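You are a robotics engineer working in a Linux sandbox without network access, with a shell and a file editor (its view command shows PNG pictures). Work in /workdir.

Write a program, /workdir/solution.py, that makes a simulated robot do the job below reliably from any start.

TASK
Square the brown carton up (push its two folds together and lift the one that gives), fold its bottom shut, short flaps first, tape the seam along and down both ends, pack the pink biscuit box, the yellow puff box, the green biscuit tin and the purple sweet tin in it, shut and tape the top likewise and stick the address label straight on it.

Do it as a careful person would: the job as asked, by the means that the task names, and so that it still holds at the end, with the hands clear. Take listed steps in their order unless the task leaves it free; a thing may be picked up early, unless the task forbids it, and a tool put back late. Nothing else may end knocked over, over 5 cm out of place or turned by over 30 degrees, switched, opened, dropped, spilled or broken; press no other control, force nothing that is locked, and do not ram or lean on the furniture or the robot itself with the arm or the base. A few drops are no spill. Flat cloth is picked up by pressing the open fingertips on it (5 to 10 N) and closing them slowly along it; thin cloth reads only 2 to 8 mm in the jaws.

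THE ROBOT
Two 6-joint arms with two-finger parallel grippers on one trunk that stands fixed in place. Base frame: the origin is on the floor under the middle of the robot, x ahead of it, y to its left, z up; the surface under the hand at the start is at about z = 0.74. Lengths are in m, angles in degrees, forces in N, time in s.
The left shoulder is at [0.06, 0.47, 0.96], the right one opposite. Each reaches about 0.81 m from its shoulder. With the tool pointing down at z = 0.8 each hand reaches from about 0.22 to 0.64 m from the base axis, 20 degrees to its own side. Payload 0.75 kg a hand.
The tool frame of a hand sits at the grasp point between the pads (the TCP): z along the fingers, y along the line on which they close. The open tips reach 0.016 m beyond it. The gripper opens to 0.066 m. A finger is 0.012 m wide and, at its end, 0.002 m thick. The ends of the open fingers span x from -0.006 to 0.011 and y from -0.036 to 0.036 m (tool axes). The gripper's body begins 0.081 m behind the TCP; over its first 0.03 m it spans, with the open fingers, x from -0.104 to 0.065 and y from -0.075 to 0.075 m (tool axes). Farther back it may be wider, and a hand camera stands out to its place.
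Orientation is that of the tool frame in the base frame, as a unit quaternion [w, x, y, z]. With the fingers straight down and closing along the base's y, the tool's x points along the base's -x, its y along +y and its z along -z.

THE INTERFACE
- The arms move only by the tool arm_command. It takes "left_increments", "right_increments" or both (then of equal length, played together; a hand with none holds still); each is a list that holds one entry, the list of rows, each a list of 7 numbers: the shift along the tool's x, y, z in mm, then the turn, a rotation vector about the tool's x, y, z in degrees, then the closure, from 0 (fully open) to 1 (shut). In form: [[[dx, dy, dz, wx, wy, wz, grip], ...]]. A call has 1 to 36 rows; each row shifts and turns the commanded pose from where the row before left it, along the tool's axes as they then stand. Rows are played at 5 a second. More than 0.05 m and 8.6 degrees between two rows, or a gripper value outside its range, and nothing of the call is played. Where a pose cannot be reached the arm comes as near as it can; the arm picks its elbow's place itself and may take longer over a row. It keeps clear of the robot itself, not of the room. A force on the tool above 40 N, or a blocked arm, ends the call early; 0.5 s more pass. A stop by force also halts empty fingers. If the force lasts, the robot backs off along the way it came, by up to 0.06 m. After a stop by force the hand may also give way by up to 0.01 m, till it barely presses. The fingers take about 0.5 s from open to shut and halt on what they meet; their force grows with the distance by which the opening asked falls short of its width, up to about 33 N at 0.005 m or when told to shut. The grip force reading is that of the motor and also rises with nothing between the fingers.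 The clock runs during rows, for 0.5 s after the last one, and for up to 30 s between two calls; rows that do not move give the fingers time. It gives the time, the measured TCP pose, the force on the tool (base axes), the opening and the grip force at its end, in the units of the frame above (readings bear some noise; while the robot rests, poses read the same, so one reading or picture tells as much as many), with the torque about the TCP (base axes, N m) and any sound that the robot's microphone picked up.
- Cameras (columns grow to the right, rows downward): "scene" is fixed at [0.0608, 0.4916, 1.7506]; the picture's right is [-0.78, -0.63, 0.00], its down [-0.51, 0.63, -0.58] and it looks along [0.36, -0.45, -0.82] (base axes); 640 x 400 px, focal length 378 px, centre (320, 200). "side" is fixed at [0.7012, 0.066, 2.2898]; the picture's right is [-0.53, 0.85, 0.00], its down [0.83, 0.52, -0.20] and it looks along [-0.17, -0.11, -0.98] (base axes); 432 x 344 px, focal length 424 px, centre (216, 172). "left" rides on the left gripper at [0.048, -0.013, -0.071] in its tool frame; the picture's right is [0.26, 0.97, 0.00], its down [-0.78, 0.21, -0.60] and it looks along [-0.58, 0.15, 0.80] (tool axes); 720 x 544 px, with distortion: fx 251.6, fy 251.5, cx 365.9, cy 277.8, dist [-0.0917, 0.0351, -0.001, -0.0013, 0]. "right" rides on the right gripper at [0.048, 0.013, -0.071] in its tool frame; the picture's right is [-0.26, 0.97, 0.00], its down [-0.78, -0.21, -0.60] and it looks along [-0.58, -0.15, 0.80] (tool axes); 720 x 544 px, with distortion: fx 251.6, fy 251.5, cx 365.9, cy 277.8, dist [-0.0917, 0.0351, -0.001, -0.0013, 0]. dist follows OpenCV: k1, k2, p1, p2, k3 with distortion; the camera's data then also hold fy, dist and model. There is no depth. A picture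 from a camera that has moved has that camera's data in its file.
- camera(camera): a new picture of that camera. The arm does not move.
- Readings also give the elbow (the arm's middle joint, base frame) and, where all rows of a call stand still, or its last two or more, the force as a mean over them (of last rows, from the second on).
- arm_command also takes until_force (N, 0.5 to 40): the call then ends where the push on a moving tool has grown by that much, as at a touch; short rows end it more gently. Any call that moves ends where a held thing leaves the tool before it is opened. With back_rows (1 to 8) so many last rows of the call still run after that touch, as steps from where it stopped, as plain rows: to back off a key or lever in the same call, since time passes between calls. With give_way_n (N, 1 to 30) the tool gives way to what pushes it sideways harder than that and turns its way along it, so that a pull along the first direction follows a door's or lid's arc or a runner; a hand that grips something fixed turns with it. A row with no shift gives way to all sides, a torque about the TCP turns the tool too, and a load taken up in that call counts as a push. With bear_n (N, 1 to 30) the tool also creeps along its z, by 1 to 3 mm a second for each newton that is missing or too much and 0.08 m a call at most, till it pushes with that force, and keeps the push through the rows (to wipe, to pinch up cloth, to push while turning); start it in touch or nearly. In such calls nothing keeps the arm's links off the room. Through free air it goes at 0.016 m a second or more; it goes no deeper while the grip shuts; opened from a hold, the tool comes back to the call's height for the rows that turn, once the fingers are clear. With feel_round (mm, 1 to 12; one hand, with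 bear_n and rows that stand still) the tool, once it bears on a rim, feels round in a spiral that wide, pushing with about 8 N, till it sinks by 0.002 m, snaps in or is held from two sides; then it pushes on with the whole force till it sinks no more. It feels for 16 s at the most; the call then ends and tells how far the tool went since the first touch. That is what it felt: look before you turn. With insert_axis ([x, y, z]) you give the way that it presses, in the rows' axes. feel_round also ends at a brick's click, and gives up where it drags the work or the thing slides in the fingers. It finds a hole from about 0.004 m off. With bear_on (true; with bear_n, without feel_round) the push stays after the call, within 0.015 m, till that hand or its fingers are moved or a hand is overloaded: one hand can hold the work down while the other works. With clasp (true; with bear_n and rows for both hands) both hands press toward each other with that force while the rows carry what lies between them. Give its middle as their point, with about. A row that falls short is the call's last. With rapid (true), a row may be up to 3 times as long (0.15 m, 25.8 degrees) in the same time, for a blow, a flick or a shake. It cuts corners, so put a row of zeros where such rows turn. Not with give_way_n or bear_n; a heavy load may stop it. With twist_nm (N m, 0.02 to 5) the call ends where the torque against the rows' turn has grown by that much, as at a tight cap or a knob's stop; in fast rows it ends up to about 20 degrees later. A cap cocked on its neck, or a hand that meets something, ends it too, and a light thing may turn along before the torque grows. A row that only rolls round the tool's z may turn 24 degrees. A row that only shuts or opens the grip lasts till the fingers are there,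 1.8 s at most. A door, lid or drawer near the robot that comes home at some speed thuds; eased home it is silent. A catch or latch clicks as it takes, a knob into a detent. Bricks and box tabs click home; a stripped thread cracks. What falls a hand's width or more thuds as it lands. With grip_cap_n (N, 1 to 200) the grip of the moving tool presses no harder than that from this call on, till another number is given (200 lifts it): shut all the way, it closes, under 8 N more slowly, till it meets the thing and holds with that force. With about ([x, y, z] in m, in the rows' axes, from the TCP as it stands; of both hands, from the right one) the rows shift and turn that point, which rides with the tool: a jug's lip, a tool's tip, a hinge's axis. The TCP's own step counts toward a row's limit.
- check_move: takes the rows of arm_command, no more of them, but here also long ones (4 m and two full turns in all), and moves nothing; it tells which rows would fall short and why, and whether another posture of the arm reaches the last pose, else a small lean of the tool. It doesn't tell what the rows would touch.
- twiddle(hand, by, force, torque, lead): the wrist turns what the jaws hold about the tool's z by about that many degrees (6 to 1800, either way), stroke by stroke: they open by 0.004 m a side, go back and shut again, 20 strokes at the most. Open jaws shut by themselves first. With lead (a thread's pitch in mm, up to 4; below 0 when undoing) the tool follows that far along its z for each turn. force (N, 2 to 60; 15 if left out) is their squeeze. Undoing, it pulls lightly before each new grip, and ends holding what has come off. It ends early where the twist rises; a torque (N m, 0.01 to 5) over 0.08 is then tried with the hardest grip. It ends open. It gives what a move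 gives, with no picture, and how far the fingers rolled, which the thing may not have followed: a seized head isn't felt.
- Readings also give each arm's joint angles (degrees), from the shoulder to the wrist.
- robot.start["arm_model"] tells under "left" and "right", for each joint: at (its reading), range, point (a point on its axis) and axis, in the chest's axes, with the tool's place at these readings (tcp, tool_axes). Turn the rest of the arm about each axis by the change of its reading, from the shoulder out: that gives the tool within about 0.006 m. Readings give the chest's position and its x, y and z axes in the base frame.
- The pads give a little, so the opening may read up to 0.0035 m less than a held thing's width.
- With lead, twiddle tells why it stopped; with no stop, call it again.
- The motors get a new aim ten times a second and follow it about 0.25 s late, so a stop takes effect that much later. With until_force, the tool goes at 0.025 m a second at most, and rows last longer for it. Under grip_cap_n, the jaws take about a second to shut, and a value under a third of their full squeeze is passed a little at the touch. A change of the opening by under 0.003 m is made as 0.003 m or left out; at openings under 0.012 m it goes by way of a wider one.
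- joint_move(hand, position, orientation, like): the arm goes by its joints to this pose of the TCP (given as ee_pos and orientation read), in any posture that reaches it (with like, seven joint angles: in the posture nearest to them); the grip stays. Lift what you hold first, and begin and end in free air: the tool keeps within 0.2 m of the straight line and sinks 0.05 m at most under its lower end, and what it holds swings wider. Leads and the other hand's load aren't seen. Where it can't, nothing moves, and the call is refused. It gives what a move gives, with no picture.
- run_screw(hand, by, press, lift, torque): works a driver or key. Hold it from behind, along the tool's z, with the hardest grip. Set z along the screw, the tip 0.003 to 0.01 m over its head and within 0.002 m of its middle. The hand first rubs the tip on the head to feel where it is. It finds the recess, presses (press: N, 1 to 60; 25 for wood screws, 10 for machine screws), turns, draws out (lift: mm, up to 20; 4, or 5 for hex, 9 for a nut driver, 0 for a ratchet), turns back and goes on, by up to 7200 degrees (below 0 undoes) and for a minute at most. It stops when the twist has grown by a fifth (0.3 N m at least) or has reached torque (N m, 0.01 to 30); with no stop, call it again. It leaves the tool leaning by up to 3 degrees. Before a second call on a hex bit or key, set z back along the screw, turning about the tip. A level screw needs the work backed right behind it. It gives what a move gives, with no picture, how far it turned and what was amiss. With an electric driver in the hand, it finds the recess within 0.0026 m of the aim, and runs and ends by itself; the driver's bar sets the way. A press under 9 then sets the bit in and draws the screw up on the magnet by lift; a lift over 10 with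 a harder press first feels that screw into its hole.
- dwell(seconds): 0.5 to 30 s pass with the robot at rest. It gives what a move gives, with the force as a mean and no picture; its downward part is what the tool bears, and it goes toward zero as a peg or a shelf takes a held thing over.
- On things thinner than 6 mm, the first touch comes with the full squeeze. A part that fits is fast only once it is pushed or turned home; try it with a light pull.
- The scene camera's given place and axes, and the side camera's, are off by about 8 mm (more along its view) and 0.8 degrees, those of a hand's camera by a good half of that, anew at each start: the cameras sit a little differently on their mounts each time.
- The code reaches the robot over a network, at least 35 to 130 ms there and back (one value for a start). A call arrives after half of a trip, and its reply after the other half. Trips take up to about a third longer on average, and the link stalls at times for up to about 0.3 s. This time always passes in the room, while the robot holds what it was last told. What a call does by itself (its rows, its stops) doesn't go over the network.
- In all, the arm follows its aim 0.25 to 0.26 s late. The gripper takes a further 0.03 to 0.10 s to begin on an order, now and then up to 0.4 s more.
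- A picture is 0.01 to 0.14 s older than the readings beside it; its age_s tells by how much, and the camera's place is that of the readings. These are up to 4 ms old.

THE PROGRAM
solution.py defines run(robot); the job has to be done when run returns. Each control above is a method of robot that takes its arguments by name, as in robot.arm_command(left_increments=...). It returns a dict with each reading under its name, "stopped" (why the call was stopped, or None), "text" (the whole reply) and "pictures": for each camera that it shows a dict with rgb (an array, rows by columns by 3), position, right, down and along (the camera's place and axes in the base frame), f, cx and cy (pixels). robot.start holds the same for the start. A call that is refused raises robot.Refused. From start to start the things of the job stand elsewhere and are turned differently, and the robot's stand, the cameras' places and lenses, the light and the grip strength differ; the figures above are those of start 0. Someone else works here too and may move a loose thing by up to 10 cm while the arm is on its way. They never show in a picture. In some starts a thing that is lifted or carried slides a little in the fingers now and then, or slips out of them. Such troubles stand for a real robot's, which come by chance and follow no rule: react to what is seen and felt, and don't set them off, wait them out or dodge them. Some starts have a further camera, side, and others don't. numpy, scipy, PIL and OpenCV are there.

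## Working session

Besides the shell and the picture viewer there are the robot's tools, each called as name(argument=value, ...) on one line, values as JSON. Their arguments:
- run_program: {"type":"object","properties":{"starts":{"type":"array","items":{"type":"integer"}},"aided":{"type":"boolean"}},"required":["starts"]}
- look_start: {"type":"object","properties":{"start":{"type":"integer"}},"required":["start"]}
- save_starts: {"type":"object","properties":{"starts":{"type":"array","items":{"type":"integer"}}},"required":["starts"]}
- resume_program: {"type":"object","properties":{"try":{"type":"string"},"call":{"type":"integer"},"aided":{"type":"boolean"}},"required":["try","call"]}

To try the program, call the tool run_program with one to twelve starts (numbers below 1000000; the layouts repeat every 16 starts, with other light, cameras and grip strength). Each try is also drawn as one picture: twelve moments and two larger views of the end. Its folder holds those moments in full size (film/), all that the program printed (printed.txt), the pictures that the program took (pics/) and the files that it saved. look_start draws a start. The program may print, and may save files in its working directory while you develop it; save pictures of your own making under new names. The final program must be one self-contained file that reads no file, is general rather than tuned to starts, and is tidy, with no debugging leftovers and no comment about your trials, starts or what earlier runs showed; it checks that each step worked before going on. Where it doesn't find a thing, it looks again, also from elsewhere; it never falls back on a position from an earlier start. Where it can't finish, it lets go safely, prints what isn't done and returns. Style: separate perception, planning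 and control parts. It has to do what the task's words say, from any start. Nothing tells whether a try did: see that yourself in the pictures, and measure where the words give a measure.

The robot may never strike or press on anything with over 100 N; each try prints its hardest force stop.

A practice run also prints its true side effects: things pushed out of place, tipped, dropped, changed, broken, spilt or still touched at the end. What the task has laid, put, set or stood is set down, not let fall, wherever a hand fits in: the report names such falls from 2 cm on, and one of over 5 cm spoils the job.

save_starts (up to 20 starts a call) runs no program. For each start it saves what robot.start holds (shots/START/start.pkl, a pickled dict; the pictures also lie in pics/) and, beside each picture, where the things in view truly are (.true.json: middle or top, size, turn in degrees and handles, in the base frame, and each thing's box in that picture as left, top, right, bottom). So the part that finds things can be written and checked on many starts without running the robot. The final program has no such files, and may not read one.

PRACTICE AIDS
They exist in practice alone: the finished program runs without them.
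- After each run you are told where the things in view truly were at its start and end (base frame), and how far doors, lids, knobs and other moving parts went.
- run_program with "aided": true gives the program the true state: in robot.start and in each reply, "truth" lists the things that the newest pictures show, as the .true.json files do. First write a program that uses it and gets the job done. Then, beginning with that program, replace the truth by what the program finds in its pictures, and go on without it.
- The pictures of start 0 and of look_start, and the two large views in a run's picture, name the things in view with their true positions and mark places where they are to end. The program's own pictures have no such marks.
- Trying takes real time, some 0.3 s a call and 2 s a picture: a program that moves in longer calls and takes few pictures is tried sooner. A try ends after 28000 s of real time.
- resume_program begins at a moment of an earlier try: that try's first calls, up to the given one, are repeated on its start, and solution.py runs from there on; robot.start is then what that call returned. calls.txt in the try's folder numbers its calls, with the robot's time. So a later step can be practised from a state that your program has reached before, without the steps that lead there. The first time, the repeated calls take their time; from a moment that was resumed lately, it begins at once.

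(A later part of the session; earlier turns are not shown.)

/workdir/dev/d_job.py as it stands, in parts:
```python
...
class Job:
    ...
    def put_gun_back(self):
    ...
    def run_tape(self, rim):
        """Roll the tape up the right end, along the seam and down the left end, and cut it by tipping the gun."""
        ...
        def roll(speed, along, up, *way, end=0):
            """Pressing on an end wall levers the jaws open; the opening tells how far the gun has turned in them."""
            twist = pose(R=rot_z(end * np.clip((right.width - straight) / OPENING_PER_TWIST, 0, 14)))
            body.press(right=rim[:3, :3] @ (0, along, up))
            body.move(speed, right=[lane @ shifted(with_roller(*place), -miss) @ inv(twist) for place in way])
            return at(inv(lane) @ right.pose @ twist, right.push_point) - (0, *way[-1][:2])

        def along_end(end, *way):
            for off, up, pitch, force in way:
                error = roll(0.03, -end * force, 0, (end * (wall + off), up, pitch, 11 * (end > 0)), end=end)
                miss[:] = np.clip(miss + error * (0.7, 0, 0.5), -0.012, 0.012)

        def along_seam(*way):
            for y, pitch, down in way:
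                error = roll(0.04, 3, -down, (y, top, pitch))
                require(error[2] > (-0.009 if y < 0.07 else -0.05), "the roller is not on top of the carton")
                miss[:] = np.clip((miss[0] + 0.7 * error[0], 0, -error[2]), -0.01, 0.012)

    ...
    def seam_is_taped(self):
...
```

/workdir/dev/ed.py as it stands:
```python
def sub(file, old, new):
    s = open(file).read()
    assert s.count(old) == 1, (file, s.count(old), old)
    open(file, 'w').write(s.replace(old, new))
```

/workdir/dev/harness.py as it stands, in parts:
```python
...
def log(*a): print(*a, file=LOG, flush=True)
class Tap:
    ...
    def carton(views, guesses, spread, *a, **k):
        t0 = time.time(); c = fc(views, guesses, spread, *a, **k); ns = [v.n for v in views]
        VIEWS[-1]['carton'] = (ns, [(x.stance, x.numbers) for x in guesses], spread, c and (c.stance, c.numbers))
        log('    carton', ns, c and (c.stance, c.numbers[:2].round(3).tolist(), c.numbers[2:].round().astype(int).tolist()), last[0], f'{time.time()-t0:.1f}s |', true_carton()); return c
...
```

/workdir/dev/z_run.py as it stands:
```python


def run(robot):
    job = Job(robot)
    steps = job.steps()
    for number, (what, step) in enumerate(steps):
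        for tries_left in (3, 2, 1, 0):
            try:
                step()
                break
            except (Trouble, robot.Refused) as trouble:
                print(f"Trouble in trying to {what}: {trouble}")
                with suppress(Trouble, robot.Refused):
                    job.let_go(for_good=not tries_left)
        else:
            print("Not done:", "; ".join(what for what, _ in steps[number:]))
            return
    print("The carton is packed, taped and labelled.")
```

```bash
cd /workdir/dev; grep -n "def " d_job.py | head -100; wc -l *.py | tail -1; wc -l a_geom.py b_vision.py b_zplan.py c_control.py d_job.py z_run.py
```

```text
32:def require(condition, otherwise):
37:def is_near(A, B, distance, degrees=180):
42:def outlooks(hand):
47:def both(pose_of):
54:    def __init__(self, robot):
65:    def steps(self):
66:        def shutting(side):
79:    def calibrate(self):
94:    def survey(self):
107:    def look(self, hand, target, azimuth, tilt, distance):
111:    def see_thing(self, name):
115:        def look_for(expected, *outlook):
132:    def expect(self, carton):
138:    def see_carton(self, *others, spread=(3, 8, 8, 8, 8), hands=tuple(SIDE)):
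149:    def push_both(self, frame, left, right):
154:    def square_up(self):
172:    def drag_flat(self, place):
175:        def tips(hand, frame, up):
190:    def bend(self, base, level, right_pose, angles, push, backing=None):
198:    def reach_folds(self, base, right, opening, feeling):
207:    def spread_of_hands(self):
211:    def pop_open(self, opening, force):
234:    def raise_walls(self):
256:    def stand_up(self):
283:    def fold_short_flaps(self):
287:        def pushing(hand, angle, radius=0.047, off=CARD):
312:    def fold_long_flaps(self):
328:    def tape_seam(self):
351:    def take_gun(self):
378:    def put_gun_back(self):
391:    def tidy_gun(self):
411:    def run_tape(self, rim):
418:        def roll(speed, along, up, *way, end=0):
425:        def along_end(end, *way):
430:        def along_seam(*way):
464:    def seam_is_taped(self):
481:    def set_straight(self):
486:    def drag_carton(self, place):
490:        def tips(hand, frame, off=0.0, up=0.0):
508:    def turn_over(self):
514:            def tips(*way):
531:    def spread_flaps(self):
548:    def pack(self, name):
584:    def see_in_carton(self, name):
594:    def see_goods(self, name):
610:    def draw_aside(self, name, place):
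619:    def stick_label(self):
637:    def take_label(self):
647:    def lay_label(self):
651:        def laying(*way):
672:    def hold_label_down(self):
677:    def see_label_on(self, rim):
685:    def dab(self, *places):
696:    def lead(self, name, ways, widths):
717:    def park(self):
721:    def let_go(self, for_good):
  8464 total
   199 a_geom.py
   575 b_vision.py
   422 b_zplan.py
   286 c_control.py
   735 d_job.py
    18 z_run.py
  2235 total
```

```bash
cd /workdir/dev; awk '/def run_tape/,/def label/' d_job.py | head -260
```

```text
    def run_tape(self, rim):
        """Roll the tape up the right end, along the seam and down the left end, and cut it by tipping the gun."""
        body, right = self.body, self.right
        wall, top = END_WALL + ROLLER_RADIUS, 0.0015 + ROLLER_RADIUS
        lane = rim @ pose((self.lanes[0], 0, 0)) @ GUN_DROOP
        straight, miss = right.width, np.zeros(3)

        def roll(speed, along, up, *way, end=0):
            """Pressing on an end wall levers the jaws open; the opening tells how far the gun has turned in them."""
            twist = pose(R=rot_z(end * np.clip((right.width - straight) / OPENING_PER_TWIST, 0, 14)))
            body.press(right=rim[:3, :3] @ (0, along, up))
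            body.move(speed, right=[lane @ shifted(with_roller(*place), -miss) @ inv(twist) for place in way])
            return at(inv(lane) @ right.pose @ twist, right.push_point) - (0, *way[-1][:2])

        def along_end(end, *way):
            for off, up, pitch, force in way:
                error = roll(0.03, -end * force, 0, (end * (wall + off), up, pitch, 11 * (end > 0)), end=end)
                miss[:] = np.clip(miss + error * (0.7, 0, 0.5), -0.012, 0.012)

        def along_seam(*way):
            for y, pitch, down in way:
                error = roll(0.04, 3, -down, (y, top, pitch))
                require(error[2] > (-0.009 if y < 0.07 else -0.05), "the roller is not on top of the carton")
                miss[:] = np.clip((miss[0] + 0.7 * error[0], 0, -error[2]), -0.01, 0.012)

        right.push_point = at(inv(GUN_GRASP), ROLLER[:3, 3])
        body.approach(0.12, right=[lane @ with_roller(*place) for place in (
            (-0.15, 0.06, -45), (-0.14, -0.028, -76), (-wall, 0, -85), (-0.05, top, -25), (0.1, top, 0),
            (wall, 0, 35, 11))])
        body.press(left=rim[:3, :3] @ (0, -3, -18))
        body.hold(2, left=OPEN)
        along_end(-1, (0.008, -0.028, -76, 0), (0, -0.028, -76, 7), (0, -0.016, -81, 7), (0, -0.004, -85, 7))
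        roll(0.03, 2, 2, (-wall, 0.012, -75), (-END_WALL - 0.004, top + 0.008, -50), end=-1)
        miss[1:] = 0
        roll(0.03, 1, 0, (-END_WALL + 0.006, top + 0.012, -38))
        roll(0.03, 2, -3, (-END_WALL + 0.008, top, -35))
        along_seam((-0.095, -30, 9), (-0.05, -25, 9))
        body.press(left=0)
        body.move(0.08, left=rim @ astride_seam(0.025))
        body.move(0.08, {"left": closure(0.002)}, left=[rim @ beside_seam(0.03), rim @ beside_seam(0.008)])
        body.press(left=-15 * Z)
        body.move(0.04, left=rim @ beside_seam(0))
        along_seam((0.01, -25, 9), (0.06, -22, 9), (0.094, -12, 9))
        roll(0.03, 0, 0, (0.105, top + 0.005, -5), (wall + 0.008, top + 0.003, 30, 9))
        along_end(1, (0.014, -0.003, 35, 0), (0.008, -0.006, 35, 0), (0, -0.007, 35, 7), (0, -0.014, 32, 7),
                  (0, -0.022, 28, 7), (0, -0.03, 24, 7))
        roll(0.02, -6, 0, (wall, -0.03, 0, 6), end=1)
        roll(0.04, 0, 0, (wall + 0.03, -0.03, 0), (wall + 0.03, 0.04, -10), end=1)
        body.press(left=0)
        body.move(0.1, left=rim @ beside_seam(0.05))
        body.move(0.06, right=rim @ with_roller(0, 0.09, -20))
        right.push_point = FINGERTIP

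    def seam_is_taped(self):
        rim = self.carton.rim
        faces = {"top": (rim @ pose(0.0015 * Z), 0.104),
                 **both(lambda h: (rim @ pose((0, SIDE[h] * END_WALL, -0.02), rot_x(-90 * SIDE[h])), 0.009))}
        seen = {name: [] for name in faces}
        for turn, tilt in ((0, 30), (-15, 42), (20, 36)):
            for hand, s in SIDE.items():
                azimuth = self.carton.yaw - s * (90 - turn) - 20 * (s < 0)
                view = self.look(hand, at(rim, (0, 0.08 * s, 0)), azimuth, tilt, 0.24)
                for name in ("top", hand):
                    seen[name].append(tape_cover(view, *faces[name]))
            if all(np.mean(np.fmax.reduce(covers) == 1) > 0.95 for covers in seen.values()):
                return True
        return False

    # ---- turning over

    def set_straight(self):
        places = [flat_pose(0.38, y, yaw) for yaw in (0, 8, 16) for y in (-0.02, -0.01, -0.03, 0, -0.04)]
        self.see_carton(spread=(2, 0, 0, 0, 0))
        self.drag_carton(roomiest(places, [on_end_wall(hand, 0.083, 10, 90, 0, 0.01) for hand in SIDE], self.things))

    def drag_carton(self, place):
        """Drag the standing carton to a place between the fingertips."""
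        body = self.body

        def tips(hand, frame, off=0.0, up=0.0):
            return within_reach(hand, frame @ on_end_wall(hand, up, 40, 90, -0.7 * heading(frame[:3, 0]), off), 0.583)

        for _ in range(3):
            middle = self.carton.middle
            if is_near(middle, place, 0.015, 5):
                return
            body.approach(0.1, BOTH_POINTED, **both(lambda h: [tips(h, middle, 0.025, 0.1), tips(h, middle, 0.02)]))
            body.move(0.04, **both(lambda h: tips(h, middle)))
            end = self.expect(Carton.standing(self.carton.stance, place, self.carton.flaps)).middle
            for frame in (blend(middle, end, t) for t in np.linspace(0, 1, 5)):
                self.push_both(frame, -6 * Y, 6 * Y)
                body.move(0.08, **both(lambda h: tips(h, frame)))
            body.press(left=0, right=0)
            body.move(0.08, **both(lambda h: [tips(h, end, 0.015), tips(h, end, 0.025, 0.1)]))
            self.see_carton(spread=(2, 0, 0, 0, 0))
        require(is_near(self.carton.middle, place, 0.02, 7), "the carton does not follow the fingers")

    def turn_over(self):
        """Hold the carton by its ends between the fingertips, and roll it over."""
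        body = self.body
        if self.carton.stance == "bottom up":
            place = flat_pose(self.carton.x, self.carton.y, self.carton.yaw)

            def tips(*way):
                return both(lambda h: [place @ on_end_wall(h, up, rise, roll, 0, off) for up, rise, roll, off in way])

            rolling = [(0.19, 3, roll, 0) for roll in range(90, 271, 30)]
            body.approach(0.1, BOTH_POINTED,
                          **tips((0.2, 25, 90, 0.02), (0.095, 12, 90, 0.011), *rolling, (0.083, 9, 270, 0)))
            body.move(0.04, **tips((0.095, 10, 90, 0)))
            self.push_both(place, -7 * Y, 7 * Y)
            body.hold(2, **BOTH_POINTED)
            body.move(0.09, **tips(*rolling, (0.095, 9, 270, 0)))
            body.move(0.03, **tips((0.083, 10, 270, 0)))
            self.expect(Carton.standing("upright", place, (0, 0, 0, 0)))
            body.press(left=0, right=0)
            body.move(0.04, **tips((0.083, 10, 270, 0.008), (0.11, 10, 270, 0.016)))
            body.move(0.15, **tips((0.22, 5, 270, 0.04)))
        self.see_carton()

    def spread_flaps(self):
        """Bend the long flaps outward, so that a hand fits between them."""
        body, rim = self.body, self.carton.rim
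        body.approach(0.1, BOTH_POINTED, **both(lambda h: [rim @ raised(inside_long_flap(h, angle), up)
                                                           for angle, up in ((-20, 0.06), (-15, 0), (80, 0))]))
        for start, end, outward, down in ((-15, 20, 1, 0), (20, 50, 1, 1), (50, 80, 0, 2)):
            self.push_both(rim, (-outward, 0, -down), (outward, 0, -down))
            body.move(0.05, **both(lambda h: [rim @ inside_long_flap(h, a) for a in np.linspace(start, end, 4)]))
        body.press(left=0, right=0)
        body.move(0.1, **both(lambda h: [rim @ inside_long_flap(h, 50), rim @ inside_long_flap(h, 20),
                                         rim @ shifted(inside_long_flap(h, 20), (0, 0.05 * SIDE[h], 0.1))]))
        self.expect(self.carton.with_flaps(-30, -30, 0, 0))
        carton = self.see_carton(self.carton.with_flaps(0, 0, 0, 0), spread=(3, 15, 15, 8, 8))
        require(max(carton.flaps[:2]) < -10, "a long flap is still in the way")

    # ---- packing and labelling

    def pack(self, name):
        body, left, rim = self.body, self.left, self.see_carton().rim
        body.travel(right=PARK)
        hold, size, place = gripping_goods(name), size_of(name), place_in_carton(name)
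        way_in = [within_reach("left", rim @ shifted(place, (-inward * place[0, 3], 0, up)) @ hold, 0.585)
                  for inward, up in ((1, 0.1 - place[2, 3] + size[2]), (0.6, 0.1), (0.1, 0.02), (0, 0))]
        fallen_in = self.see_in_carton(name) if self.grips[name] else None
        if fallen_in is not None:
            if not (self.grips[name] == 1 and lies_properly(fallen_in) and is_in_carton(fallen_in, rim, 0.035)):
                return      # it is packed as it lies: the fingers don't get at it

        for looks_left in (2, 1, 0):
            thing = self.see_goods(name) if fallen_in is None else fallen_in
            grasp = goods_grasp(name, thing, rim)
            body.approach(0.15, {"left": OPEN}, left=[within_reach("left", raised(grasp, 0.13)), raised(grasp, 0.05),
                                                      grasp, *carrying(grasp, way_in[0]), *way_in])
            seen = find_goods(body.views("left")[0], name, [thing[2, 3] - size[2]], thing)
            if seen is not None and lies_properly(seen) and is_near(goods_grasp(name, seen, rim), grasp, 0.015, 10):
                grasp = goods_grasp(name, seen, rim)
                break
            if looks_left:
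                body.move(0.15, left=within_reach("left", raised(grasp, 0.13)))
        self.grips[name] += 1
        body.move(0.06, left=[raised(grasp, 0.03), grasp])
        body.hold(6, cap=GENTLE, left=SHUT)
        require(abs(left.width - size[1] + 0.001) < 0.004, f"the {name} is not in the fingers")
        left.held = block(inv(hold), size, (0, 0, -size[2] / 2))
        body.move(0.13, left=[*carrying(grasp, way_in[0]), *way_in[:2]])
        require(left.width > size[1] - 0.006, f"the {name} has slipped out")
        body.move(0.08, left=way_in[2])
        body.move(0.04, left=way_in[3])
        require(left.width > size[1] - 0.006, f"the {name} has slipped out")
        left.held = NOTHING
        body.hold(3, left=closure(size[1] + 0.007))
        body.move(0.1, left=way_in[2::-1])

    def see_in_carton(self, name):
        """Where in the carton a box or tin lies, or None."""
        rim = self.carton.rim
        floors = rim[2, 3] + INNER_FLOOR + np.array([0] if name in BOXES else [BOX_SIZE[2], 0])
        for azimuth in (0, -50):
            place = find_goods(self.look("left", (*rim[:2, 3], floors[0]), azimuth, 0, 0.33), name, floors)
            if place is not None and is_in_carton(place, rim):
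                return place
        return None

    def see_goods(self, name):
        """Measure a box or tin. If it has fallen beside the carton or on its side, that is put right first."""
        carton = self.body.obstacles["carton"]
        others = obstacles_among({other: self.things[other] for other in GOODS[GOODS.index(name) + 1:]})
        for _ in range(5):
            place = self.see_thing(name)
            grasps = ([goods_grasp(name, place, self.carton.rim)] if lies_properly(place) else
                      [place @ grip for grip in grips_on(name, place)])
            if all(crowding_by(carton, grasp) for grasp in grasps):
                self.draw_aside(name, place)
            elif lies_properly(place):
                return place
            else:
                self.lead(name, goods_righting(name, place, self.surveyed[name], [carton, *others]), GOODS_HEIGHTS)
        raise Trouble(f"the {name} does not come to lie flat and free")

    def draw_aside(self, name, place):
        body, tips = self.body, partial(on_top_of, name, place)
        body.approach(0.08, {"left": closure(0.015)}, left=[tips(0.04, 0.09), tips(0, 0.008), tips(0.06, 0)])
        body.press(left=-4 * Z)
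        body.move(0.03, left=[tips(0, 0), tips(0.06, 0)])
        body.press(left=0)
        body.move(0.08, left=tips(0.06, 0.08))
        self.things[name] = shifted(place, 0.06 * Y)

    def stick_label(self):
        body = self.body
        if not len(self.right.held):
            if not is_near(self.see_carton(spread=(2, 0, 0, 0, 0)).middle, TAPING_PLACE, 0.04, 15):
                self.drag_carton(TAPING_PLACE)
            if not self.label_taken or self.see_label_on(self.carton.rim) is None:
                self.take_label()
        if len(self.right.held):
            self.lay_label()
        else:
            self.hold_label_down()
        self.dab(-0.02, -0.042)
        body.press(left=0)
        body.move(0.1, left=self.carton.rim @ on_label(0, 0.08))
        stuck = self.see_label_on(self.see_carton(spread=(2, 0, 0, 0, 0)).rim)
        require(stuck is not None, "the label is not seen on the carton")
        require(abs(wrap(heading(stuck[:3, 0]) - self.carton.yaw - 90, 180)) < 8, "the label is askew")

    def take_label(self):
        body, label = self.body, self.see_thing(LABEL)
        body.approach(0.08, {"right": closure(0.026)}, right=[
            label @ pinching_label(*place) for place in ((-0.09, 0.07), (-0.075, 0), (-0.045, 0), (-0.035, 0.15, 80))])
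        body.move(0.04, right=label @ pinching_label(-0.045, 0))
        body.hold(4, cap=FIRM, right=SHUT)
        self.label_taken, self.right.held = True, LABEL_OUTLINE
        body.move(0.03, right=[label @ pinching_label(-0.043, 0.02), label @ pinching_label(-0.038, 0.05)])
        body.move(0.05, right=[label @ pinching_label(-0.038, 0.1, 65), label @ pinching_label(-0.038, 0.15, 80)])

    def lay_label(self):
        """Let the label's far end down on the carton, hold it there with the left hand, and slip the right one off."""
        body, turn = self.body, np.zeros(3)

        def laying(*way):
            return [within_reach("right", self.carton.rim @ laying_label(*place, turn), 0.59) for place in way]

        for _ in range(3):
            rim = self.carton.rim
            body.approach(0.08, right=laying((-0.04, 0.15), (-0.026, 0.085), (-0.042, 0.008)))
            if is_near(rim, self.see_carton(spread=(2, 0, 0, 0, 0), hands=["left"]).rim, 0.01, 3):
                break
            body.move(0.08, right=raised(self.right.goal, 0.05))
        self.right.held = NOTHING
        hanging = find_hanging_label(body.views("left")[0],
                                     pose(at(self.right.pose, FINGERTIP), rim[:3, :3] @ rot_z(90) @ rot_y(35)))
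        if hanging is not None:
            turn = np.clip(np.degrees(np.cross(X, (inv(self.carton.rim) @ hanging)[:3, 1])), -15, 15)
        body.move(0.04, right=laying((-0.026, 0.085), (-0.024, 0.06), (-0.036, 0.035), (-0.042, 0.008)))
        self.hold_label_down()
        body.move(0.03, {"right": closure(0.012)}, right=laying((-0.042, 0.011)))
        body.hold(3, right=closure(0.012))
        body.move(0.03, right=laying((-0.085, 0.016)))
        body.move(0.1, right=within_reach("right", rim @ touch((-0.08, -0.13, 0.08), tool(90, 45, 90), FINGERTIP)))
```

```bash
cd /workdir/dev; PYTHONPATH=. python3 - <<'E'
from ed import sub
sub('d_job.py', "along_seam((0.01, -25, 9), (0.06, -22, 9), (0.094, -12, 9))", "along_seam((0.01, -25, 9), (0.06, -22, 9), (0.1, -12, 9))")
sub('d_job.py', "roll(0.03, 0, 0, (0.105, top + 0.005, -5),", "roll(0.03, 0, 0, (0.11, top + 0.005, -5),")
sub('d_job.py', "along_end(1, (0.014, -0.003, 35, 0), (0.008, -0.006, 35, 0), (0, -0.007, 35, 7), (0, -0.014, 32, 7),", "along_end(1, (0.014, -0.002, 35, 0), (0.008, -0.004, 35, 0), (0, -0.005, 35, 7), (0, -0.014, 32, 7),")
E
cat harness.py; cat rl; cat q40.py; sed -n 326,410p d_job.py; sed -n 694,735p d_job.py; cat z_run.py
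```

```text
# ---- development harness (not part of the final program)
import pickle, os, sys, time, traceback, json, functools
np.set_printoptions(precision=3, suppress=True, linewidth=220)
LOG = open('log.txt', 'w')
def log(*a): print(*a, file=LOG, flush=True)
class Tap:
    def __init__(s, robot): s.r = robot; s.start = robot.start; s.Refused = robot.Refused; s.n = 0; s.heard = ''; s.truth = {}; s.clock = robot.start.get('clock', 0); s.see(robot.start); s.last = robot.start
    def see(s, r):
        s.clock = r.get('clock', s.clock)
        for t in r.get('truth') or []: s.truth[t['name']] = dict(t, at=s.clock)
    def __getattr__(s, name):
        def f(**k):
            r = getattr(s.r, name)(**k); s.n += 1; s.see(r)
            s.heard += ''.join(l for l in r['text'].splitlines() if l.startswith('heard'))
            if name != 'camera': s.last = r
            extra = [l for l in r['text'].split('\n') if l and not l.startswith(('left_', 'right_', 'chest', 'clock', 'right joints', 'left joints', 'stops so far', 'taken'))]
            if extra: log('      !', s.n, r.get('clock'), ' | '.join(extra)[:260])
            return r
        return f
TAP = None; JOB = None; VIEWS = []; REC = []
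def true_carton():
    T = TAP.truth
    if 'brown carton' not in T: return ''
    c = T['brown carton']; s = ''
    if 'brown carton back wall' in T:
        s = f"mid {((np.array(c['centre']) + T['brown carton back wall']['centre']) / 2).round(3)} "
    s += f"yaw {wrap(c.get('yaw', 0) + 90):.1f} tilt {c.get('tilt')} "
    for n, t in sorted(T.items()):
        if 'now' in t: s += ''.join(w[0] for w in n.split()[2:]) + ('=' if t['at'] >= TAP.clock - 1.0 else '~') + f"{t['now']:.0f} "
    return s
def true_thing(name):
    t = TAP.truth.get('blue tape gun' if name == GUN else name)
    return f"true {t['centre']} yaw {t['yaw']} tilt {t.get('tilt')}" if t else ''
def _spy_vision():
    g = globals(); fc, ft, vi, fw, tc = find_carton, find_thing, View.__init__, fits_well, tape_cover; last = [None]
    def init(s, picture, arm, *a):
        vi(s, picture, arm, *a); s.n = TAP.n
        VIEWS.append(dict(n=s.n, hand=arm.hand, read=s.read, in_the_way=s.in_the_way, truth=dict(TAP.truth), width=arm.width))
    def fits(a, c, least=40): last[0] = (a, c, least); return fw(a, c, least)
    def carton(views, guesses, spread, *a, **k):
        t0 = time.time(); c = fc(views, guesses, spread, *a, **k); ns = [v.n for v in views]
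        VIEWS[-1]['carton'] = (ns, [(x.stance, x.numbers) for x in guesses], spread, c and (c.stance, c.numbers))
        log('    carton', ns, c and (c.stance, c.numbers[:2].round(3).tolist(), c.numbers[2:].round().astype(int).tolist()), last[0], f'{time.time()-t0:.1f}s |', true_carton()); return c
    def thing(view, name, *a, **k):
        T = ft(view, name, *a, **k); log('    thing', view.n, name, None if T is None else (T[:3, 3], round(heading(T[:3, 0])), T[2, 1:3].round().astype(int).tolist()), true_thing(name)); return T
    def cover(view, *a):
        r = tc(view, *a); log('    tape', view.n, ''.join('?' if np.isnan(x) else '#' if x else '.' for x in r)); return r
    fh = find_hanging_label
    def hang(view, E):
        T = fh(view, E); log('    hanging', view.n, last[0], None if T is None else np.degrees(np.cross(X, (inv(JOB.carton.rim) @ T)[:3, 1])).round(1)); return T
    View.__init__ = init; g.update(find_hanging_label=hang, find_carton=carton, find_thing=thing, fits_well=fits, tape_cover=cover)
def _spy_job():
    quiet = ('spread_of_hands', 'bend', 'reach_folds', 'dab', 'steps', 'expect', 'push_both', 'look', 'see_carton', 'see_thing')
    for name, f in list(vars(Job).items()):
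        if callable(f) and not name.startswith('_') and name not in quiet:
            def wrap_(f, name):
                @functools.wraps(f)
                def g(s, *a, **k):
                    log(f'  > {name} {a[0] if a and isinstance(a[0], str) else ""} call {TAP.n} t={TAP.clock:.0f}'); save(f'{TAP.n:03d}')
                    try: return f(s, *a, **k)
                    except (Trouble, TAP.Refused) as e:
                        if not hasattr(e, 'told'):
                            e.told = 1; log('  TROUBLE', TAP.n, e, [(x.name, x.lineno) for x in traceback.extract_tb(e.__traceback__) if x.name != 'g'][:4]); status()
                        raise
                return g
            setattr(Job, name, wrap_(f, name))
    send = Body.send
    def spy(b, steps, options):
        r = send(b, steps, options); fr = [x for x in traceback.extract_stack() if hasattr(Job, x.name) and x.name != '__init__']
        where = (fr[-1].name, fr[-1].lineno) if fr else None
        REC.append((TAP.n, TAP.clock, where, r, {h: dict(pose=a.pose, goal=a.goal, push=a.push.copy(), width=a.width, F=TAP.last.get(h + '_wrist_force'), q=a.joints) for h, a in b.arms.items() if h in steps}))
        if FILM and where and where[0] in FILM and FILM_FROM <= TAP.n: snap(where[0], FILM_CAMS)
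        if ROLLER_LOG and where and where[0] == 'run_tape' and 'right' in steps and 'blue tape gun' in TAP.truth:
            h = TAP.heard.replace('heard: ', '').replace('rip', 'R').replace('snap', 'S').replace(', ', ''); TAP.heard = ''
            log('    roller', true_roller(JOB), f"w{JOB.right.width*1000:.1f} x{at(inv(JOB.carton.rim) @ JOB.right.pose, JOB.right.push_point)[0]*1000:.0f}", h)
        if TAP.n >= LAST_CALL: raise SystemExit
        return r
    Body.send = spy
def true_roller(j):
    TAP.camera(camera='scene'); T=TAP.truth; t=T['blue tape gun']; c=np.array(t['centre']); d=unit(c-t['handles'][0])
    zz=-j.right.pose[:3,2]; zz=unit(zz-d*(zz@d)); R=np.c_[d,np.cross(zz,d),zz]@rot_z(-heading((0.094,0.018)))
    mid=(np.array(T['brown carton']['centre'])+T['brown carton back wall']['centre'])/2; yaw=j.carton.yaw+wrap(T['brown carton']['yaw']+90-j.carton.yaw,180)
    P=inv(flat_pose(mid[0],mid[1],yaw,mid[2]+0.048))@pose(c,R)@ROLLER
    return f"{P[0,3]*1000:.0f},{P[1,3]*1000:.0f},{P[2,3]*1000:.0f} p{-np.degrees(np.arctan2(P[2,0],P[1,0])):.0f}"
ROLLER_LOG = False
FILM = (); FILM_CAMS = ('scene',); FILM_FROM = 0; LAST_CALL = 9999
def status(tag=''):
    for h, a in JOB.body.arms.items():
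        if a.aim is not None: log('   ', TAP.n, tag, h[0], 'p', a.pose[:3, 3], 'err', ((a.pose - a.goal)[:3, 3] * 1000).round(1), 'F', TAP.last.get(h + '_wrist_force'), 'w', a.width)
def snap(tag, cams=('scene',)):
    for c in cams: TAP.camera(camera=c)
    log('    snap', TAP.n, tag, true_carton(), TAP.truth.get('brown carton right wall', {}).get('centre'))
def save(tag):
    b = JOB.body; r = b.robot; b.robot = None
    for a in b.arms.values(): a.blind = np.packbits(a.blind) if np.ndim(a.blind) == 2 else a.blind
    def plain(o):
        if isinstance(o, (Body, Arm, Carton, Obstacle, Job)): return ('@', type(o).__name__, plain(vars(o)))
        if isinstance(o, dict): return {k: plain(v) for k, v in o.items()}
        return o
    pickle.dump((TAP.n, STEP[0], plain(JOB), TAP.truth), open(f'state_{tag}.pkl', 'wb')); b.robot = r
    for a in b.arms.values(): a.blind = np.unpackbits(a.blind).reshape(544, 720) > 0 if np.ndim(a.blind) == 1 else a.blind
def revive(o):
    if isinstance(o, tuple) and o and isinstance(o[0], str) and o[0] == '@':
        c = globals()[o[1]]; x = Arm('left') if c is Arm else c.__new__(c); x.__dict__.update(revive(o[2]))
        if c is Arm and np.ndim(x.blind) == 1: x.blind = np.unpackbits(x.blind).reshape(544, 720) > 0
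        return x
    return {k: revive(v) for k, v in o.items()} if isinstance(o, dict) else o
STEP = [0]; RESUME = None; STOP = None; FIRST = None; TRIES = 4; EXPERIMENT = None
final_run = run
def run(robot):
    global TAP, JOB
    TAP = Tap(robot); _spy_vision(); _spy_job(); JOB = Job(TAP); first = 0
    if RESUME:
        TAP.n, first, state, truth = pickle.load(open(RESUME, 'rb')); TAP.truth = {**truth, **TAP.truth}; old = revive(state)
        JOB.body.__dict__.update({k: v for k, v in vars(old.body).items() if k != 'robot'})
        JOB.__dict__.update({k: v for k, v in vars(old).items() if k not in ('body', 'left', 'right')}); JOB.left, JOB.right = JOB.body.arms.values()
        if len(JOB.right.held): JOB.right.held = GUN_OUTLINE if len(JOB.right.held) > 8 else LABEL_OUTLINE
    try:
        if EXPERIMENT: EXPERIMENT(JOB)
        else:
            steps = JOB.steps(); every = Job.steps; count = {}
            def numbered(i, what, step):
                def f():
                    STEP[0] = i; count[i] = count.get(i, 0) + 1; log(f'== {i} {what}')
                    if count[i] > TRIES: raise SystemExit
                    return step()
                return what, f
            JOB.steps = lambda: [numbered(i, *s) for i, s in enumerate(steps)][first if FIRST is None else FIRST:STOP]
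            real = Job; js = JOB.steps; del JOB.__dict__['steps']; real.steps = lambda s: js(); new = Job.__new__; Job.__init__ = lambda s, r: None; Job.__new__ = lambda c, *a: JOB
            final_run(TAP)
    except SystemExit: log('gave up')
    except Exception: log(traceback.format_exc()); print('EXC')
    log('end', TAP.n, TAP.clock, true_carton()); T = TAP.truth
    if T.get('address label', {}).get('centre', [0, 0, 0])[2] > 0.83 and JOB.carton: log('label', wrap(T['address label']['yaw'] - T['brown carton']['yaw'], 90), (at(inv(JOB.carton.rim), T['address label']['centre']) * 1000).round(), 'gun', true_thing(GUN))
    pickle.dump((REC, VIEWS), open('rec.pkl', 'wb')); save('end')
#!/bin/bash
cd /workdir/runs; for d in $(ls -d ${1:-$(ls -d [0-9]*/|sort|tail -1|cut -c1-3)}*/|sort -V); do echo $d; grep -E 'roller |tape [0-9]|TROUBLE|out of reach|> run_tape|Error' $d/log.txt | sed -E 's/^ +roller //; s/ +/ /g; s/ > run_tape/\n/' | cut -c1-170 | tr '\n' '|' | sed 's/| call/\ncall/g'; echo; done
import glob,re,sys
for d in sorted(glob.glob('/workdir/runs/[01]*/log.txt')):
    L=open(d).read()
    if 'roller ' not in L: continue
    for part in L.split('> run_tape')[1:]:
        R=[l.split('roller ')[1].split() for l in part.split('\n  > ')[0].split('\n') if l.startswith('    roller')]
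        if len(R)<20: continue
        P=[tuple(map(int,r[0].split(',')))+(r[1],r[2],r[4] if len(r)>4 else '') for r in R]
        k=next((i for i,p in enumerate(P) if p[1]>112 and i>8),None)
        if k is None: continue
        print(d.split('/')[3][:3],d.split('/')[3][9:],len(R),' | '.join(f"{p[1]},{p[2]} {p[3]} {p[4][1:]} {p[5]}" for p in P[k-1:k+5]))
        require(min(carton.flaps[:2]) > 18, "a long flap stands open")

    def tape_seam(self):
        body, shut = self.body, (90, 90, 95, 95)
        self.tidy_gun()
        carton = self.see_carton(self.carton.with_flaps(45, 45, 95, 95), spread=(3, 12, 12, 0, 0))
        if min(carton.flaps[:2]) > 78 and self.seam_is_taped():
            return
        if not is_near(carton.middle, TAPING_PLACE, 0.03, 10):
            self.drag_carton(TAPING_PLACE)
        rim = self.carton.rim
        body.approach(0.1, {"left": OPEN}, left=[rim @ astride_seam(up) for up in (0.09, 0.03, 0)])
        body.press(left=-12 * Z)
        body.move(0.05, left=rim @ astride_seam(0))
        require((self.left.pose - self.left.goal)[2, 3] < 0.014, "the long flaps do not go down")
        self.expect(self.carton.with_flaps(*shut))
        rim = self.see_carton(spread=(2, 0, 0, 0, 0), hands=["right"]).rim
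        self.take_gun()
        self.lanes.rotate(-self.lane_tried)
        self.lane_tried = True
        self.run_tape(rim)
        self.put_gun_back()
        self.tidy_gun()
        require(self.seam_is_taped(), "the tape does not cover the seam and both ends")

    def take_gun(self):
        body, right = self.body, self.right
        for _ in range(3):
            gun = self.see_thing(GUN)
            require(lies_properly(gun), "the tape gun does not lie on its proper side")
            grasp, above = gun_grasp(gun, right.offsets)
            raising = gun_raising(shifted(gun, -0.05 * X))
            body.approach(0.1, {"right": closure(0.05)},
                          right=[above, blend(above, grasp, 0.45), grasp, *raising, raised(raising[-1], 0.15)])
            seen = find_thing(body.views("right")[0], GUN, gun)
            if seen is not None and is_near(seen, gun, 0.014, 5):
                break
            body.move(0.1, right=above)
        else:
            raise Trouble("the tape gun is not seen under the fingers")
        body.move(0.06, right=gun_grasp(blend(gun, seen, 0.5), right.offsets)[0])
        self.gun_home = shifted(gun, -np.clip(gun[1, 3] + 0.375, 0, 0.02) * Y)
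        body.hold(5, cap=FIRM, right=SHUT)
        require(0.019 < right.width < 0.026, "the handle of the tape gun is not in the fingers")
        right.held = GUN_OUTLINE
        body.move(0.05, right=raising[0])
        right.load = (0.25, np.zeros(3))
        body.move(0.1, right=raising[1:])
        right.load = GUN_LOAD
        body.move(0.12, right=raised(raising[-1], 0.15))
        require(0.02 < right.width < 0.0227, "the tape gun does not sit straight in the fingers")

    def put_gun_back(self):
        body, right = self.body, self.right
        gun = self.things[GUN] = shifted(self.gun_home, -0.005 * X)
        grasp, above = gun_grasp(gun, right.offsets)
        lowering = gun_raising(shifted(gun, -0.045 * X))[::-1]
        body.approach(0.15, right=[raised(lowering[0], 0.17), raised(lowering[0], 0.01), *lowering, grasp])
        right.load = (0.25, np.zeros(3))
        body.move(0.1, right=lowering)
        body.move(0.05, right=grasp)
        right.held, right.load = NOTHING, NO_LOAD
        body.hold(6, right=[SHUT, SHUT, closure(0.05)])
        body.move(0.1, right=[grasp @ pose(-0.05 * Z), above])

    def tidy_gun(self):
        """See that the tape gun lies as and where it was taken; if it has fallen otherwise, put that right."""
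        if self.gun_home is None:
            return
        turning_place = flat_pose(self.gun_home[0, 3] / 2 + 0.19, -0.35, 10, 0) @ GUN_OVERTURNED
        obstacles = [self.body.obstacles["carton"], *obstacles_among({LABEL: self.things[LABEL]})]
        for _ in range(8):
            gun = self.see_thing(GUN)
            place = self.gun_home if gun[2, 2] > 0 else turning_place
            if is_on_edge(gun):
                self.lead(GUN, gun_righting(gun, self.gun_home, obstacles), ROLL_WIDTHS)
            elif is_leaning(gun) or not is_near(gun, place, 0.02, 10):
                self.lead(GUN, gun_dragging(gun, place, obstacles), HANDLE_WIDTHS)
            elif place is turning_place:
                self.lead(GUN, gun_rolling(gun), HANDLE_WIDTHS)
            else:
                self.gun_home = None
                return
        raise Trouble("the tape gun is not back in its place")

    # ---- ending, and getting out of trouble

    def lead(self, name, ways, widths):
        """Take a fallen thing by a part that is within some widths, and lead it along one of its ways."""
        body, (hand, cap) = self.body, ("left", GENTLE) if name in GOODS else ("right", FIRM)
        arm = body.arms[hand]
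        end, before, poses = leading(name, ways, arm, body.obstacles["carton"])
        body.approach(0.1, {hand: closure(widths[1] + 0.024)}, **{hand: before + poses})
        for aside in (0, 0.005, -0.005, 0.01, -0.01):
            body.move(0.05, **{hand: [T @ pose(aside * Y) for T in (before[-1], poses[0])]})
            if (inv(arm.pose) @ arm.goal)[2, 3] < 0.009:
                break
            body.move(0.08, **{hand: before[-1] @ pose(aside * Y)})
        else:
            raise Trouble(f"the fingers do not pass round the {name}")
        body.hold(6, cap=cap, **{hand: SHUT})
        require(widths[0] < arm.width < widths[1], f"the {name} is not in the fingers")
        self.things[name] = end
        body.move(0.05, **{hand: poses})
        body.hold(4, **{hand: closure(widths[1] + 0.034)})
        clear = poses[-1] @ pose(-0.1 * Z)
        body.move(0.05, **{hand: [within_reach(hand, T) for T in (clear, raised(clear, 0.04))]})

    def park(self):
        empty = [hand for hand, arm in self.body.arms.items() if not len(arm.held)]
        self.body.travel(dict.fromkeys(empty, OPEN), left=PARK, right=PARK)

    def let_go(self, for_good):
        """Lift the hands off the work, lay the tape gun back and park. The label is kept if the step is tried again."""
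        body = self.body
        body.press(left=0, right=0)
        for hand, arm in body.arms.items():
            arm.push_point = FINGERTIP
            if not (arm.held is GUN_OUTLINE and arm.width > 0.015 or arm.held is LABEL_OUTLINE and not for_good):
                arm.held, arm.load = NOTHING, NO_LOAD
                body.hold(3, **{hand: closure(arm.width + 0.014)})
            for height in (0.03, 0.05, 0.06):
                with suppress(Trouble):
                    body.move(0.1, **{hand: within_reach(hand, raised(arm.goal, height))})
        if self.right.held is GUN_OUTLINE:
            self.put_gun_back()
        self.park()


def run(robot):
    job = Job(robot)
    steps = job.steps()
    for number, (what, step) in enumerate(steps):
        for tries_left in (3, 2, 1, 0):
            try:
                step()
                break
            except (Trouble, robot.Refused) as trouble:
                print(f"Trouble in trying to {what}: {trouble}")
                with suppress(Trouble, robot.Refused):
                    job.let_go(for_good=not tries_left)
        else:
            print("Not done:", "; ".join(what for what, _ in steps[number:]))
            return
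    print("The carton is packed, taped and labelled.")
```

```bash
cd /workdir/dev; for s in 322 325 327 328; do echo $s; grep -E '> run_tape|TROUBLE' /workdir/runs/148_start$s/log.txt | cut -c1-120; done; python3 q40.py | grep '^148'; grep -n "END_WALL =\|ROLLER_RADIUS =\|END_WALL,.*=\|ROLLER_RADIUS,.*=" *.py | head
```

```text
322
  > run_tape  call 233 t=358
  TROUBLE 313 the tape does not cover the seam and both ends [('tape_seam', 1831), ('require', 1516)]
  > run_tape  call 362 t=546
  TROUBLE 442 the tape does not cover the seam and both ends [('tape_seam', 1831), ('require', 1516)]
325
  > run_tape  call 247 t=375
  TROUBLE 393 stopped in row 10 (left hand): the held thing left the tool; the commanded pose is now the measured one [(
  TROUBLE 493 a short flap stands open [('fold_short_flaps', 1792), ('require', 1516)]
  > run_tape  call 555 t=866
327
  > run_tape  call 251 t=362
  > run_tape  call 494 t=740
  TROUBLE 574 the tape does not cover the seam and both ends [('tape_seam', 1831), ('require', 1516)]
  > run_tape  call 623 t=917
328
  > run_tape  call 253 t=377
  TROUBLE 333 the tape does not cover the seam and both ends [('tape_seam', 1831), ('require', 1516)]
  > run_tape  call 382 t=560
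  > run_tape  call 625 t=954
148 322 24 93,15 p-10 21.8 R | 131,9 p28 21.8  | 135,-11 p33 21.8  | 132,-11 p33 21.8  | 127,-36 p22 24.0 SR | 127,-36 p21 25.2 
148 322 24 94,14 p-11 21.8  | 127,9 p28 21.8  | 134,-10 p32 21.8  | 129,-9 p33 21.8  | 129,-44 p20 24.7 SR | 129,-43 p19 26.0 
148 325 24 97,14 p-11 21.7 R | 128,11 p28 21.7  | 134,-7 p33 21.7  | 130,-8 p33 21.7  | 127,-43 p19 25.1 R | 128,-42 p19 27.0 R
148 325 24 102,15 p-11 21.7 RR | 132,10 p27 21.7  | 135,-7 p32 21.7  | 130,-11 p32 21.7  | 127,-45 p19 24.7 R | 130,-45 p18 26.2 R
148 327 24 96,14 p-11 21.7 R | 130,11 p27 21.7  | 134,-8 p32 21.7  | 129,-8 p33 21.7  | 129,-40 p21 24.0 R | 128,-40 p20 25.0 
148 327 24 80,15 p-7 22.3 R | 119,12 p27 21.7  | 128,-13 p30 21.7  | 129,-13 p31 21.7  | 128,-61 p15 25.4 SRSR | 130,-59 p15 27.7 R
148 327 24 97,16 p-10 21.7 RR | 131,10 p27 21.7  | 135,-9 p32 21.7  | 132,-13 p32 21.7  | 129,-44 p21 23.9 R | 129,-42 p19 25.0 
148 328 24 90,15 p-9 21.9 R | 127,12 p28 21.7  | 134,-8 p32 21.7  | 128,-9 p33 21.7  | 128,-48 p19 25.1 SR | 128,-48 p19 27.0 
148 328 24 93,15 p-10 21.9 R | 128,10 p28 21.7  | 134,-8 p33 21.7  | 131,-8 p33 21.7  | 128,-42 p20 24.7 R | 129,-43 p20 26.0 
148 328 24 95,15 p-10 21.7 R | 129,10 p28 21.7  | 131,-6 p33 21.7  | 129,-12 p33 21.7  | 130,-49 p19 24.9 R | 128,-47 p19 26.8 R
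b_zplan.py:104:END_WALL, INNER_FLOOR = HALF_LENGTH + CARD, 0.005 - 2 * HALF_HEIGHT
b_zplan.py:106:ROLLER_RADIUS, OPENING_PER_TWIST = 0.011, 0.0003
final_134.py:809:END_WALL = HALF_LENGTH + CARD
final_134.py:811:ROLLER_RADIUS, OPENING_PER_TWIST = 0.011, 0.0003
final_147.py:878:END_WALL, INNER_FLOOR = HALF_LENGTH + CARD, 0.005 - 2 * HALF_HEIGHT
final_147.py:880:ROLLER_RADIUS, OPENING_PER_TWIST = 0.011, 0.0003
```

```bash
cd /workdir/dev; cat > e_t150.py <<'E'
ROLLER_LOG=True
def EXPERIMENT(j):
    j.grips = Counter()
    j.run_tape(j.carton.rim); j.put_gun_back(); log('taped', j.seam_is_taped())
_run = run
def run(robot):
    global RESUME
    t = robot.start['clock']
    RESUME = min([(358,'148_start322/state_233.pkl'),(377,'148_start328/state_253.pkl'),(740,'148_start327/state_494.pkl')], key=lambda x: abs(x[0]-t))[1]
    RESUME = '/workdir/runs/' + RESUME
    _run(robot)
E
./mk e_t150.py; cat mk; ls /workdir/runs/148_start322/state_233.pkl /workdir/runs/148_start328/state_253.pkl /workdir/runs/148_start327/state_494.pkl; grep -l "RESUME" *.py | head -5; grep -h "RESUME *=" e*.py | tail -3
```

```text
#!/bin/bash
# ./mk 'python lines' : dev build ; ./mk final : final build
cd /workdir/dev
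if [ "$1" = final ]; then cat a_geom.py b_vision.py b_zplan.py c_control.py d_job.py z_run.py > ../solution.py
else cat a_geom.py b_vision.py b_zplan.py c_control.py d_job.py z_run.py harness.py > ../solution.py; if [ -f "$1" ]; then cat $1 >> ../solution.py; else echo "$1" >> ../solution.py; fi; fi
python3 -m py_compile ../solution.py
/workdir/runs/148_start322/state_233.pkl
/workdir/runs/148_start327/state_494.pkl
/workdir/runs/148_start328/state_253.pkl
e_t150.py
harness.py
x1.py
x10.py
x11.py
    RESUME = min([(358,'148_start322/state_233.pkl'),(377,'148_start328/state_253.pkl'),(740,'148_start327/state_494.pkl')], key=lambda x: abs(x[0]-t))[1]
    RESUME = '/workdir/runs/' + RESUME
```

resume_program(try="148_start322", call=233, aided=true)

```text
start 322: the program ran to its end; ended at 450 s after 65 calls; force stops 0; side effects: none; picture: runs/149_start322/film.png
truly, at the start (base frame, m): brown carton middle [0.45, 0.045, 0.742], turned -90.0 degrees; pink biscuit box middle [0.372, 0.39, 0.766], turned -90.0 degrees; brown carton inside top [0.407, 0.045, 0.818], turned -90.0 degrees; yellow puff box middle [0.468, 0.39, 0.766], turned -90.0 degrees; green biscuit tin middle [0.372, 0.282, 0.766], turned -90.0 degrees; purple sweet tin middle [0.468, 0.282, 0.766], turned -90.0 degrees; address label middle [0.654, -0.345, 0.815], turned -90.0 degrees; order board middle [0.42, 0.345, 0.744], turned -90.0 degrees; brown carton back bottom flap middle [0.363, -0.105, 0.751], turned to 0.0 degrees (shut 90.0, open 0.0); brown carton front bottom flap middle [0.363, 0.045, 0.742], turned to 0.0 degrees (shut 90.0, open 0.0); brown carton left bottom flap middle [0.367, 0.08, 0.748], turned to 0.0 degrees (shut 90.0, open 0.0); brown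 carton back wall middle [0.449, -0.105, 0.751], turned to 178.0 degrees (shut 90.0, open 0.0); brown carton right wall middle [0.449, -0.14, 0.744], turned to 2.0 degrees (shut 90.0, open 0.0); brown carton left wall middle [0.45, 0.08, 0.748], turned to 2.0 degrees (shut 90.0, open 0.0); brown carton back top flap middle [0.536, -0.105, 0.751], turned to 0.0 degrees (shut 90.0, open 0.0); brown carton front top flap middle [0.536, 0.045, 0.742], turned to 0.0 degrees (shut 90.0, open 0.0)
truly, at the end (base frame, m): brown carton middle [0.36, -0.106, 0.864], turned -31.0 degrees; pink biscuit box middle [0.372, 0.39, 0.766], turned -90.0 degrees; brown carton inside top [0.4, -0.041, 0.906], turned -31.0 degrees; yellow puff box middle [0.468, 0.39, 0.766], turned -90.0 degrees; green biscuit tin middle [0.372, 0.282, 0.766], turned -90.0 degrees; purple sweet tin middle [0.468, 0.282, 0.766], turned -90.0 degrees; address label middle [0.654, -0.345, 0.815], turned -90.0 degrees; brown carton left bottom flap middle [0.339, -0.005, 0.903], turned to 97.1 degrees (shut 90.0, open 0.0); brown carton right bottom flap middle [0.467, -0.079, 0.904], turned to 96.3 degrees (shut 90.0, open 0.0); brown carton left wall middle [0.307, 0.016, 0.864], turned to 87.5 degrees (shut 90.0, open 0.0); brown carton right wall middle [0.498, -0.1, 0.864], turned to 87.5 degrees (shut 90.0, open 0.0); brown carton front bottom flap middle [0.38, -0.074, 0.912], turned to 90.4 degrees (shut 90.0, open 0.0); brown carton back bottom flap middle [0.425, -0.011, 0.912], turned to 90.5 degrees (shut 90.0, open 0.0); brown carton back wall middle [0.445, 0.022, 0.864], turned to 92.5 degrees (shut 90.0, open 0.0); brown carton left top flap middle [0.307, 0.016, 0.782], turned to -0.0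 degrees (shut 90.0, open 0.0); brown carton right top flap middle [0.498, -0.1, 0.782], turned to 0.0 degrees (shut 90.0, open 0.0)
truly, parts that move: brown carton back bottom flap turns from 90 (shut) to 0 (open) degrees: 0 at the start, -1.8 to 90.5 on the way, 90.5 at the end; brown carton front bottom flap turns from 90 (shut) to 0 (open) degrees: 0 at the start, -1.8 to 90.5 on the way, 90.4 at the end; brown carton left bottom flap turns from 90 (shut) to 0 (open) degrees: 0 at the start, 0 to 168.1 on the way, 97.1 at the end; brown carton back wall turns from 90 (shut) to 0 (open) degrees: 178 at the start, 45 to 178 on the way, 92.5 at the end; brown carton right wall turns from 90 (shut) to 0 (open) degrees: 2 at the start, 2 to 135 on the way, 87.5 at the end; brown carton left wall turns from 90 (shut) to 0 (open) degrees: 2 at the start, 2 to 135 on the way, 87.5 at the end; brown carton back top flap turns from 90 (shut) to 0 (open) degrees: 0 at the start, -0.8 to 3.7 on the way, 0.9 at the end; brown carton front top flap turns from 90 (shut) to 0 (open) degrees: 0 at the start, -1.6 to 1.9 on the way, 0.9 at the end
```

```bash
cd /workdir/dev; ./rl 149; grep taped /workdir/runs/149*/log.txt
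```

```text
149_start322/

call 233 t=358|3,-149,58 p-46 w21.8 x-6 |4,-143,-28 p-76 w21.8 x-7 |4,-134,-28 p-77 w21.8 x-5 |11,-126,-38 p-71 w22.4 x-0 R|10,-127,-37 p-71 w23.6 x-1 |7,-126,-20 p-76 w24.7 x-4 R|8,-83,45 p-59 w21.8 x-3 |5,-103,19 p-38 w21.8 x-4 |8,-95,16 p-37 w21.8 x-1 R|7,-84,16 p-31 w21.8 x-2 R|7,-42,16 p-25 w21.8 x-3 R|6,20,16 p-26 w21.8 x-2 R|6,67,15 p-22 w21.8 x-2 RR|4,100,15 p-10 w21.8 x2 R|1,130,8 p28 w21.8 x1 |1,135,-11 p33 w21.8 x0 |3,131,-11 p32 w21.8 x2 |1,127,-34 p22 w24.1 x4 R|-0,129,-36 p21 w25.2 x4 |-2,129,-36 p19 w25.7 x6 |-0,129,-41 p16 w26.4 x8 R|4,135,-38 p-8 w26.7 x3 S|5,158,37 p-12 w25.7 x1 |3,21,78 p-28 w23.1 x1 | tape 295 #########################################################################################################| tape 295 ##########| tape 298 ################################################################################?????????????????????????| tape 298 ##########|
  > seam_is_taped  call 292 t=442
taped True
```

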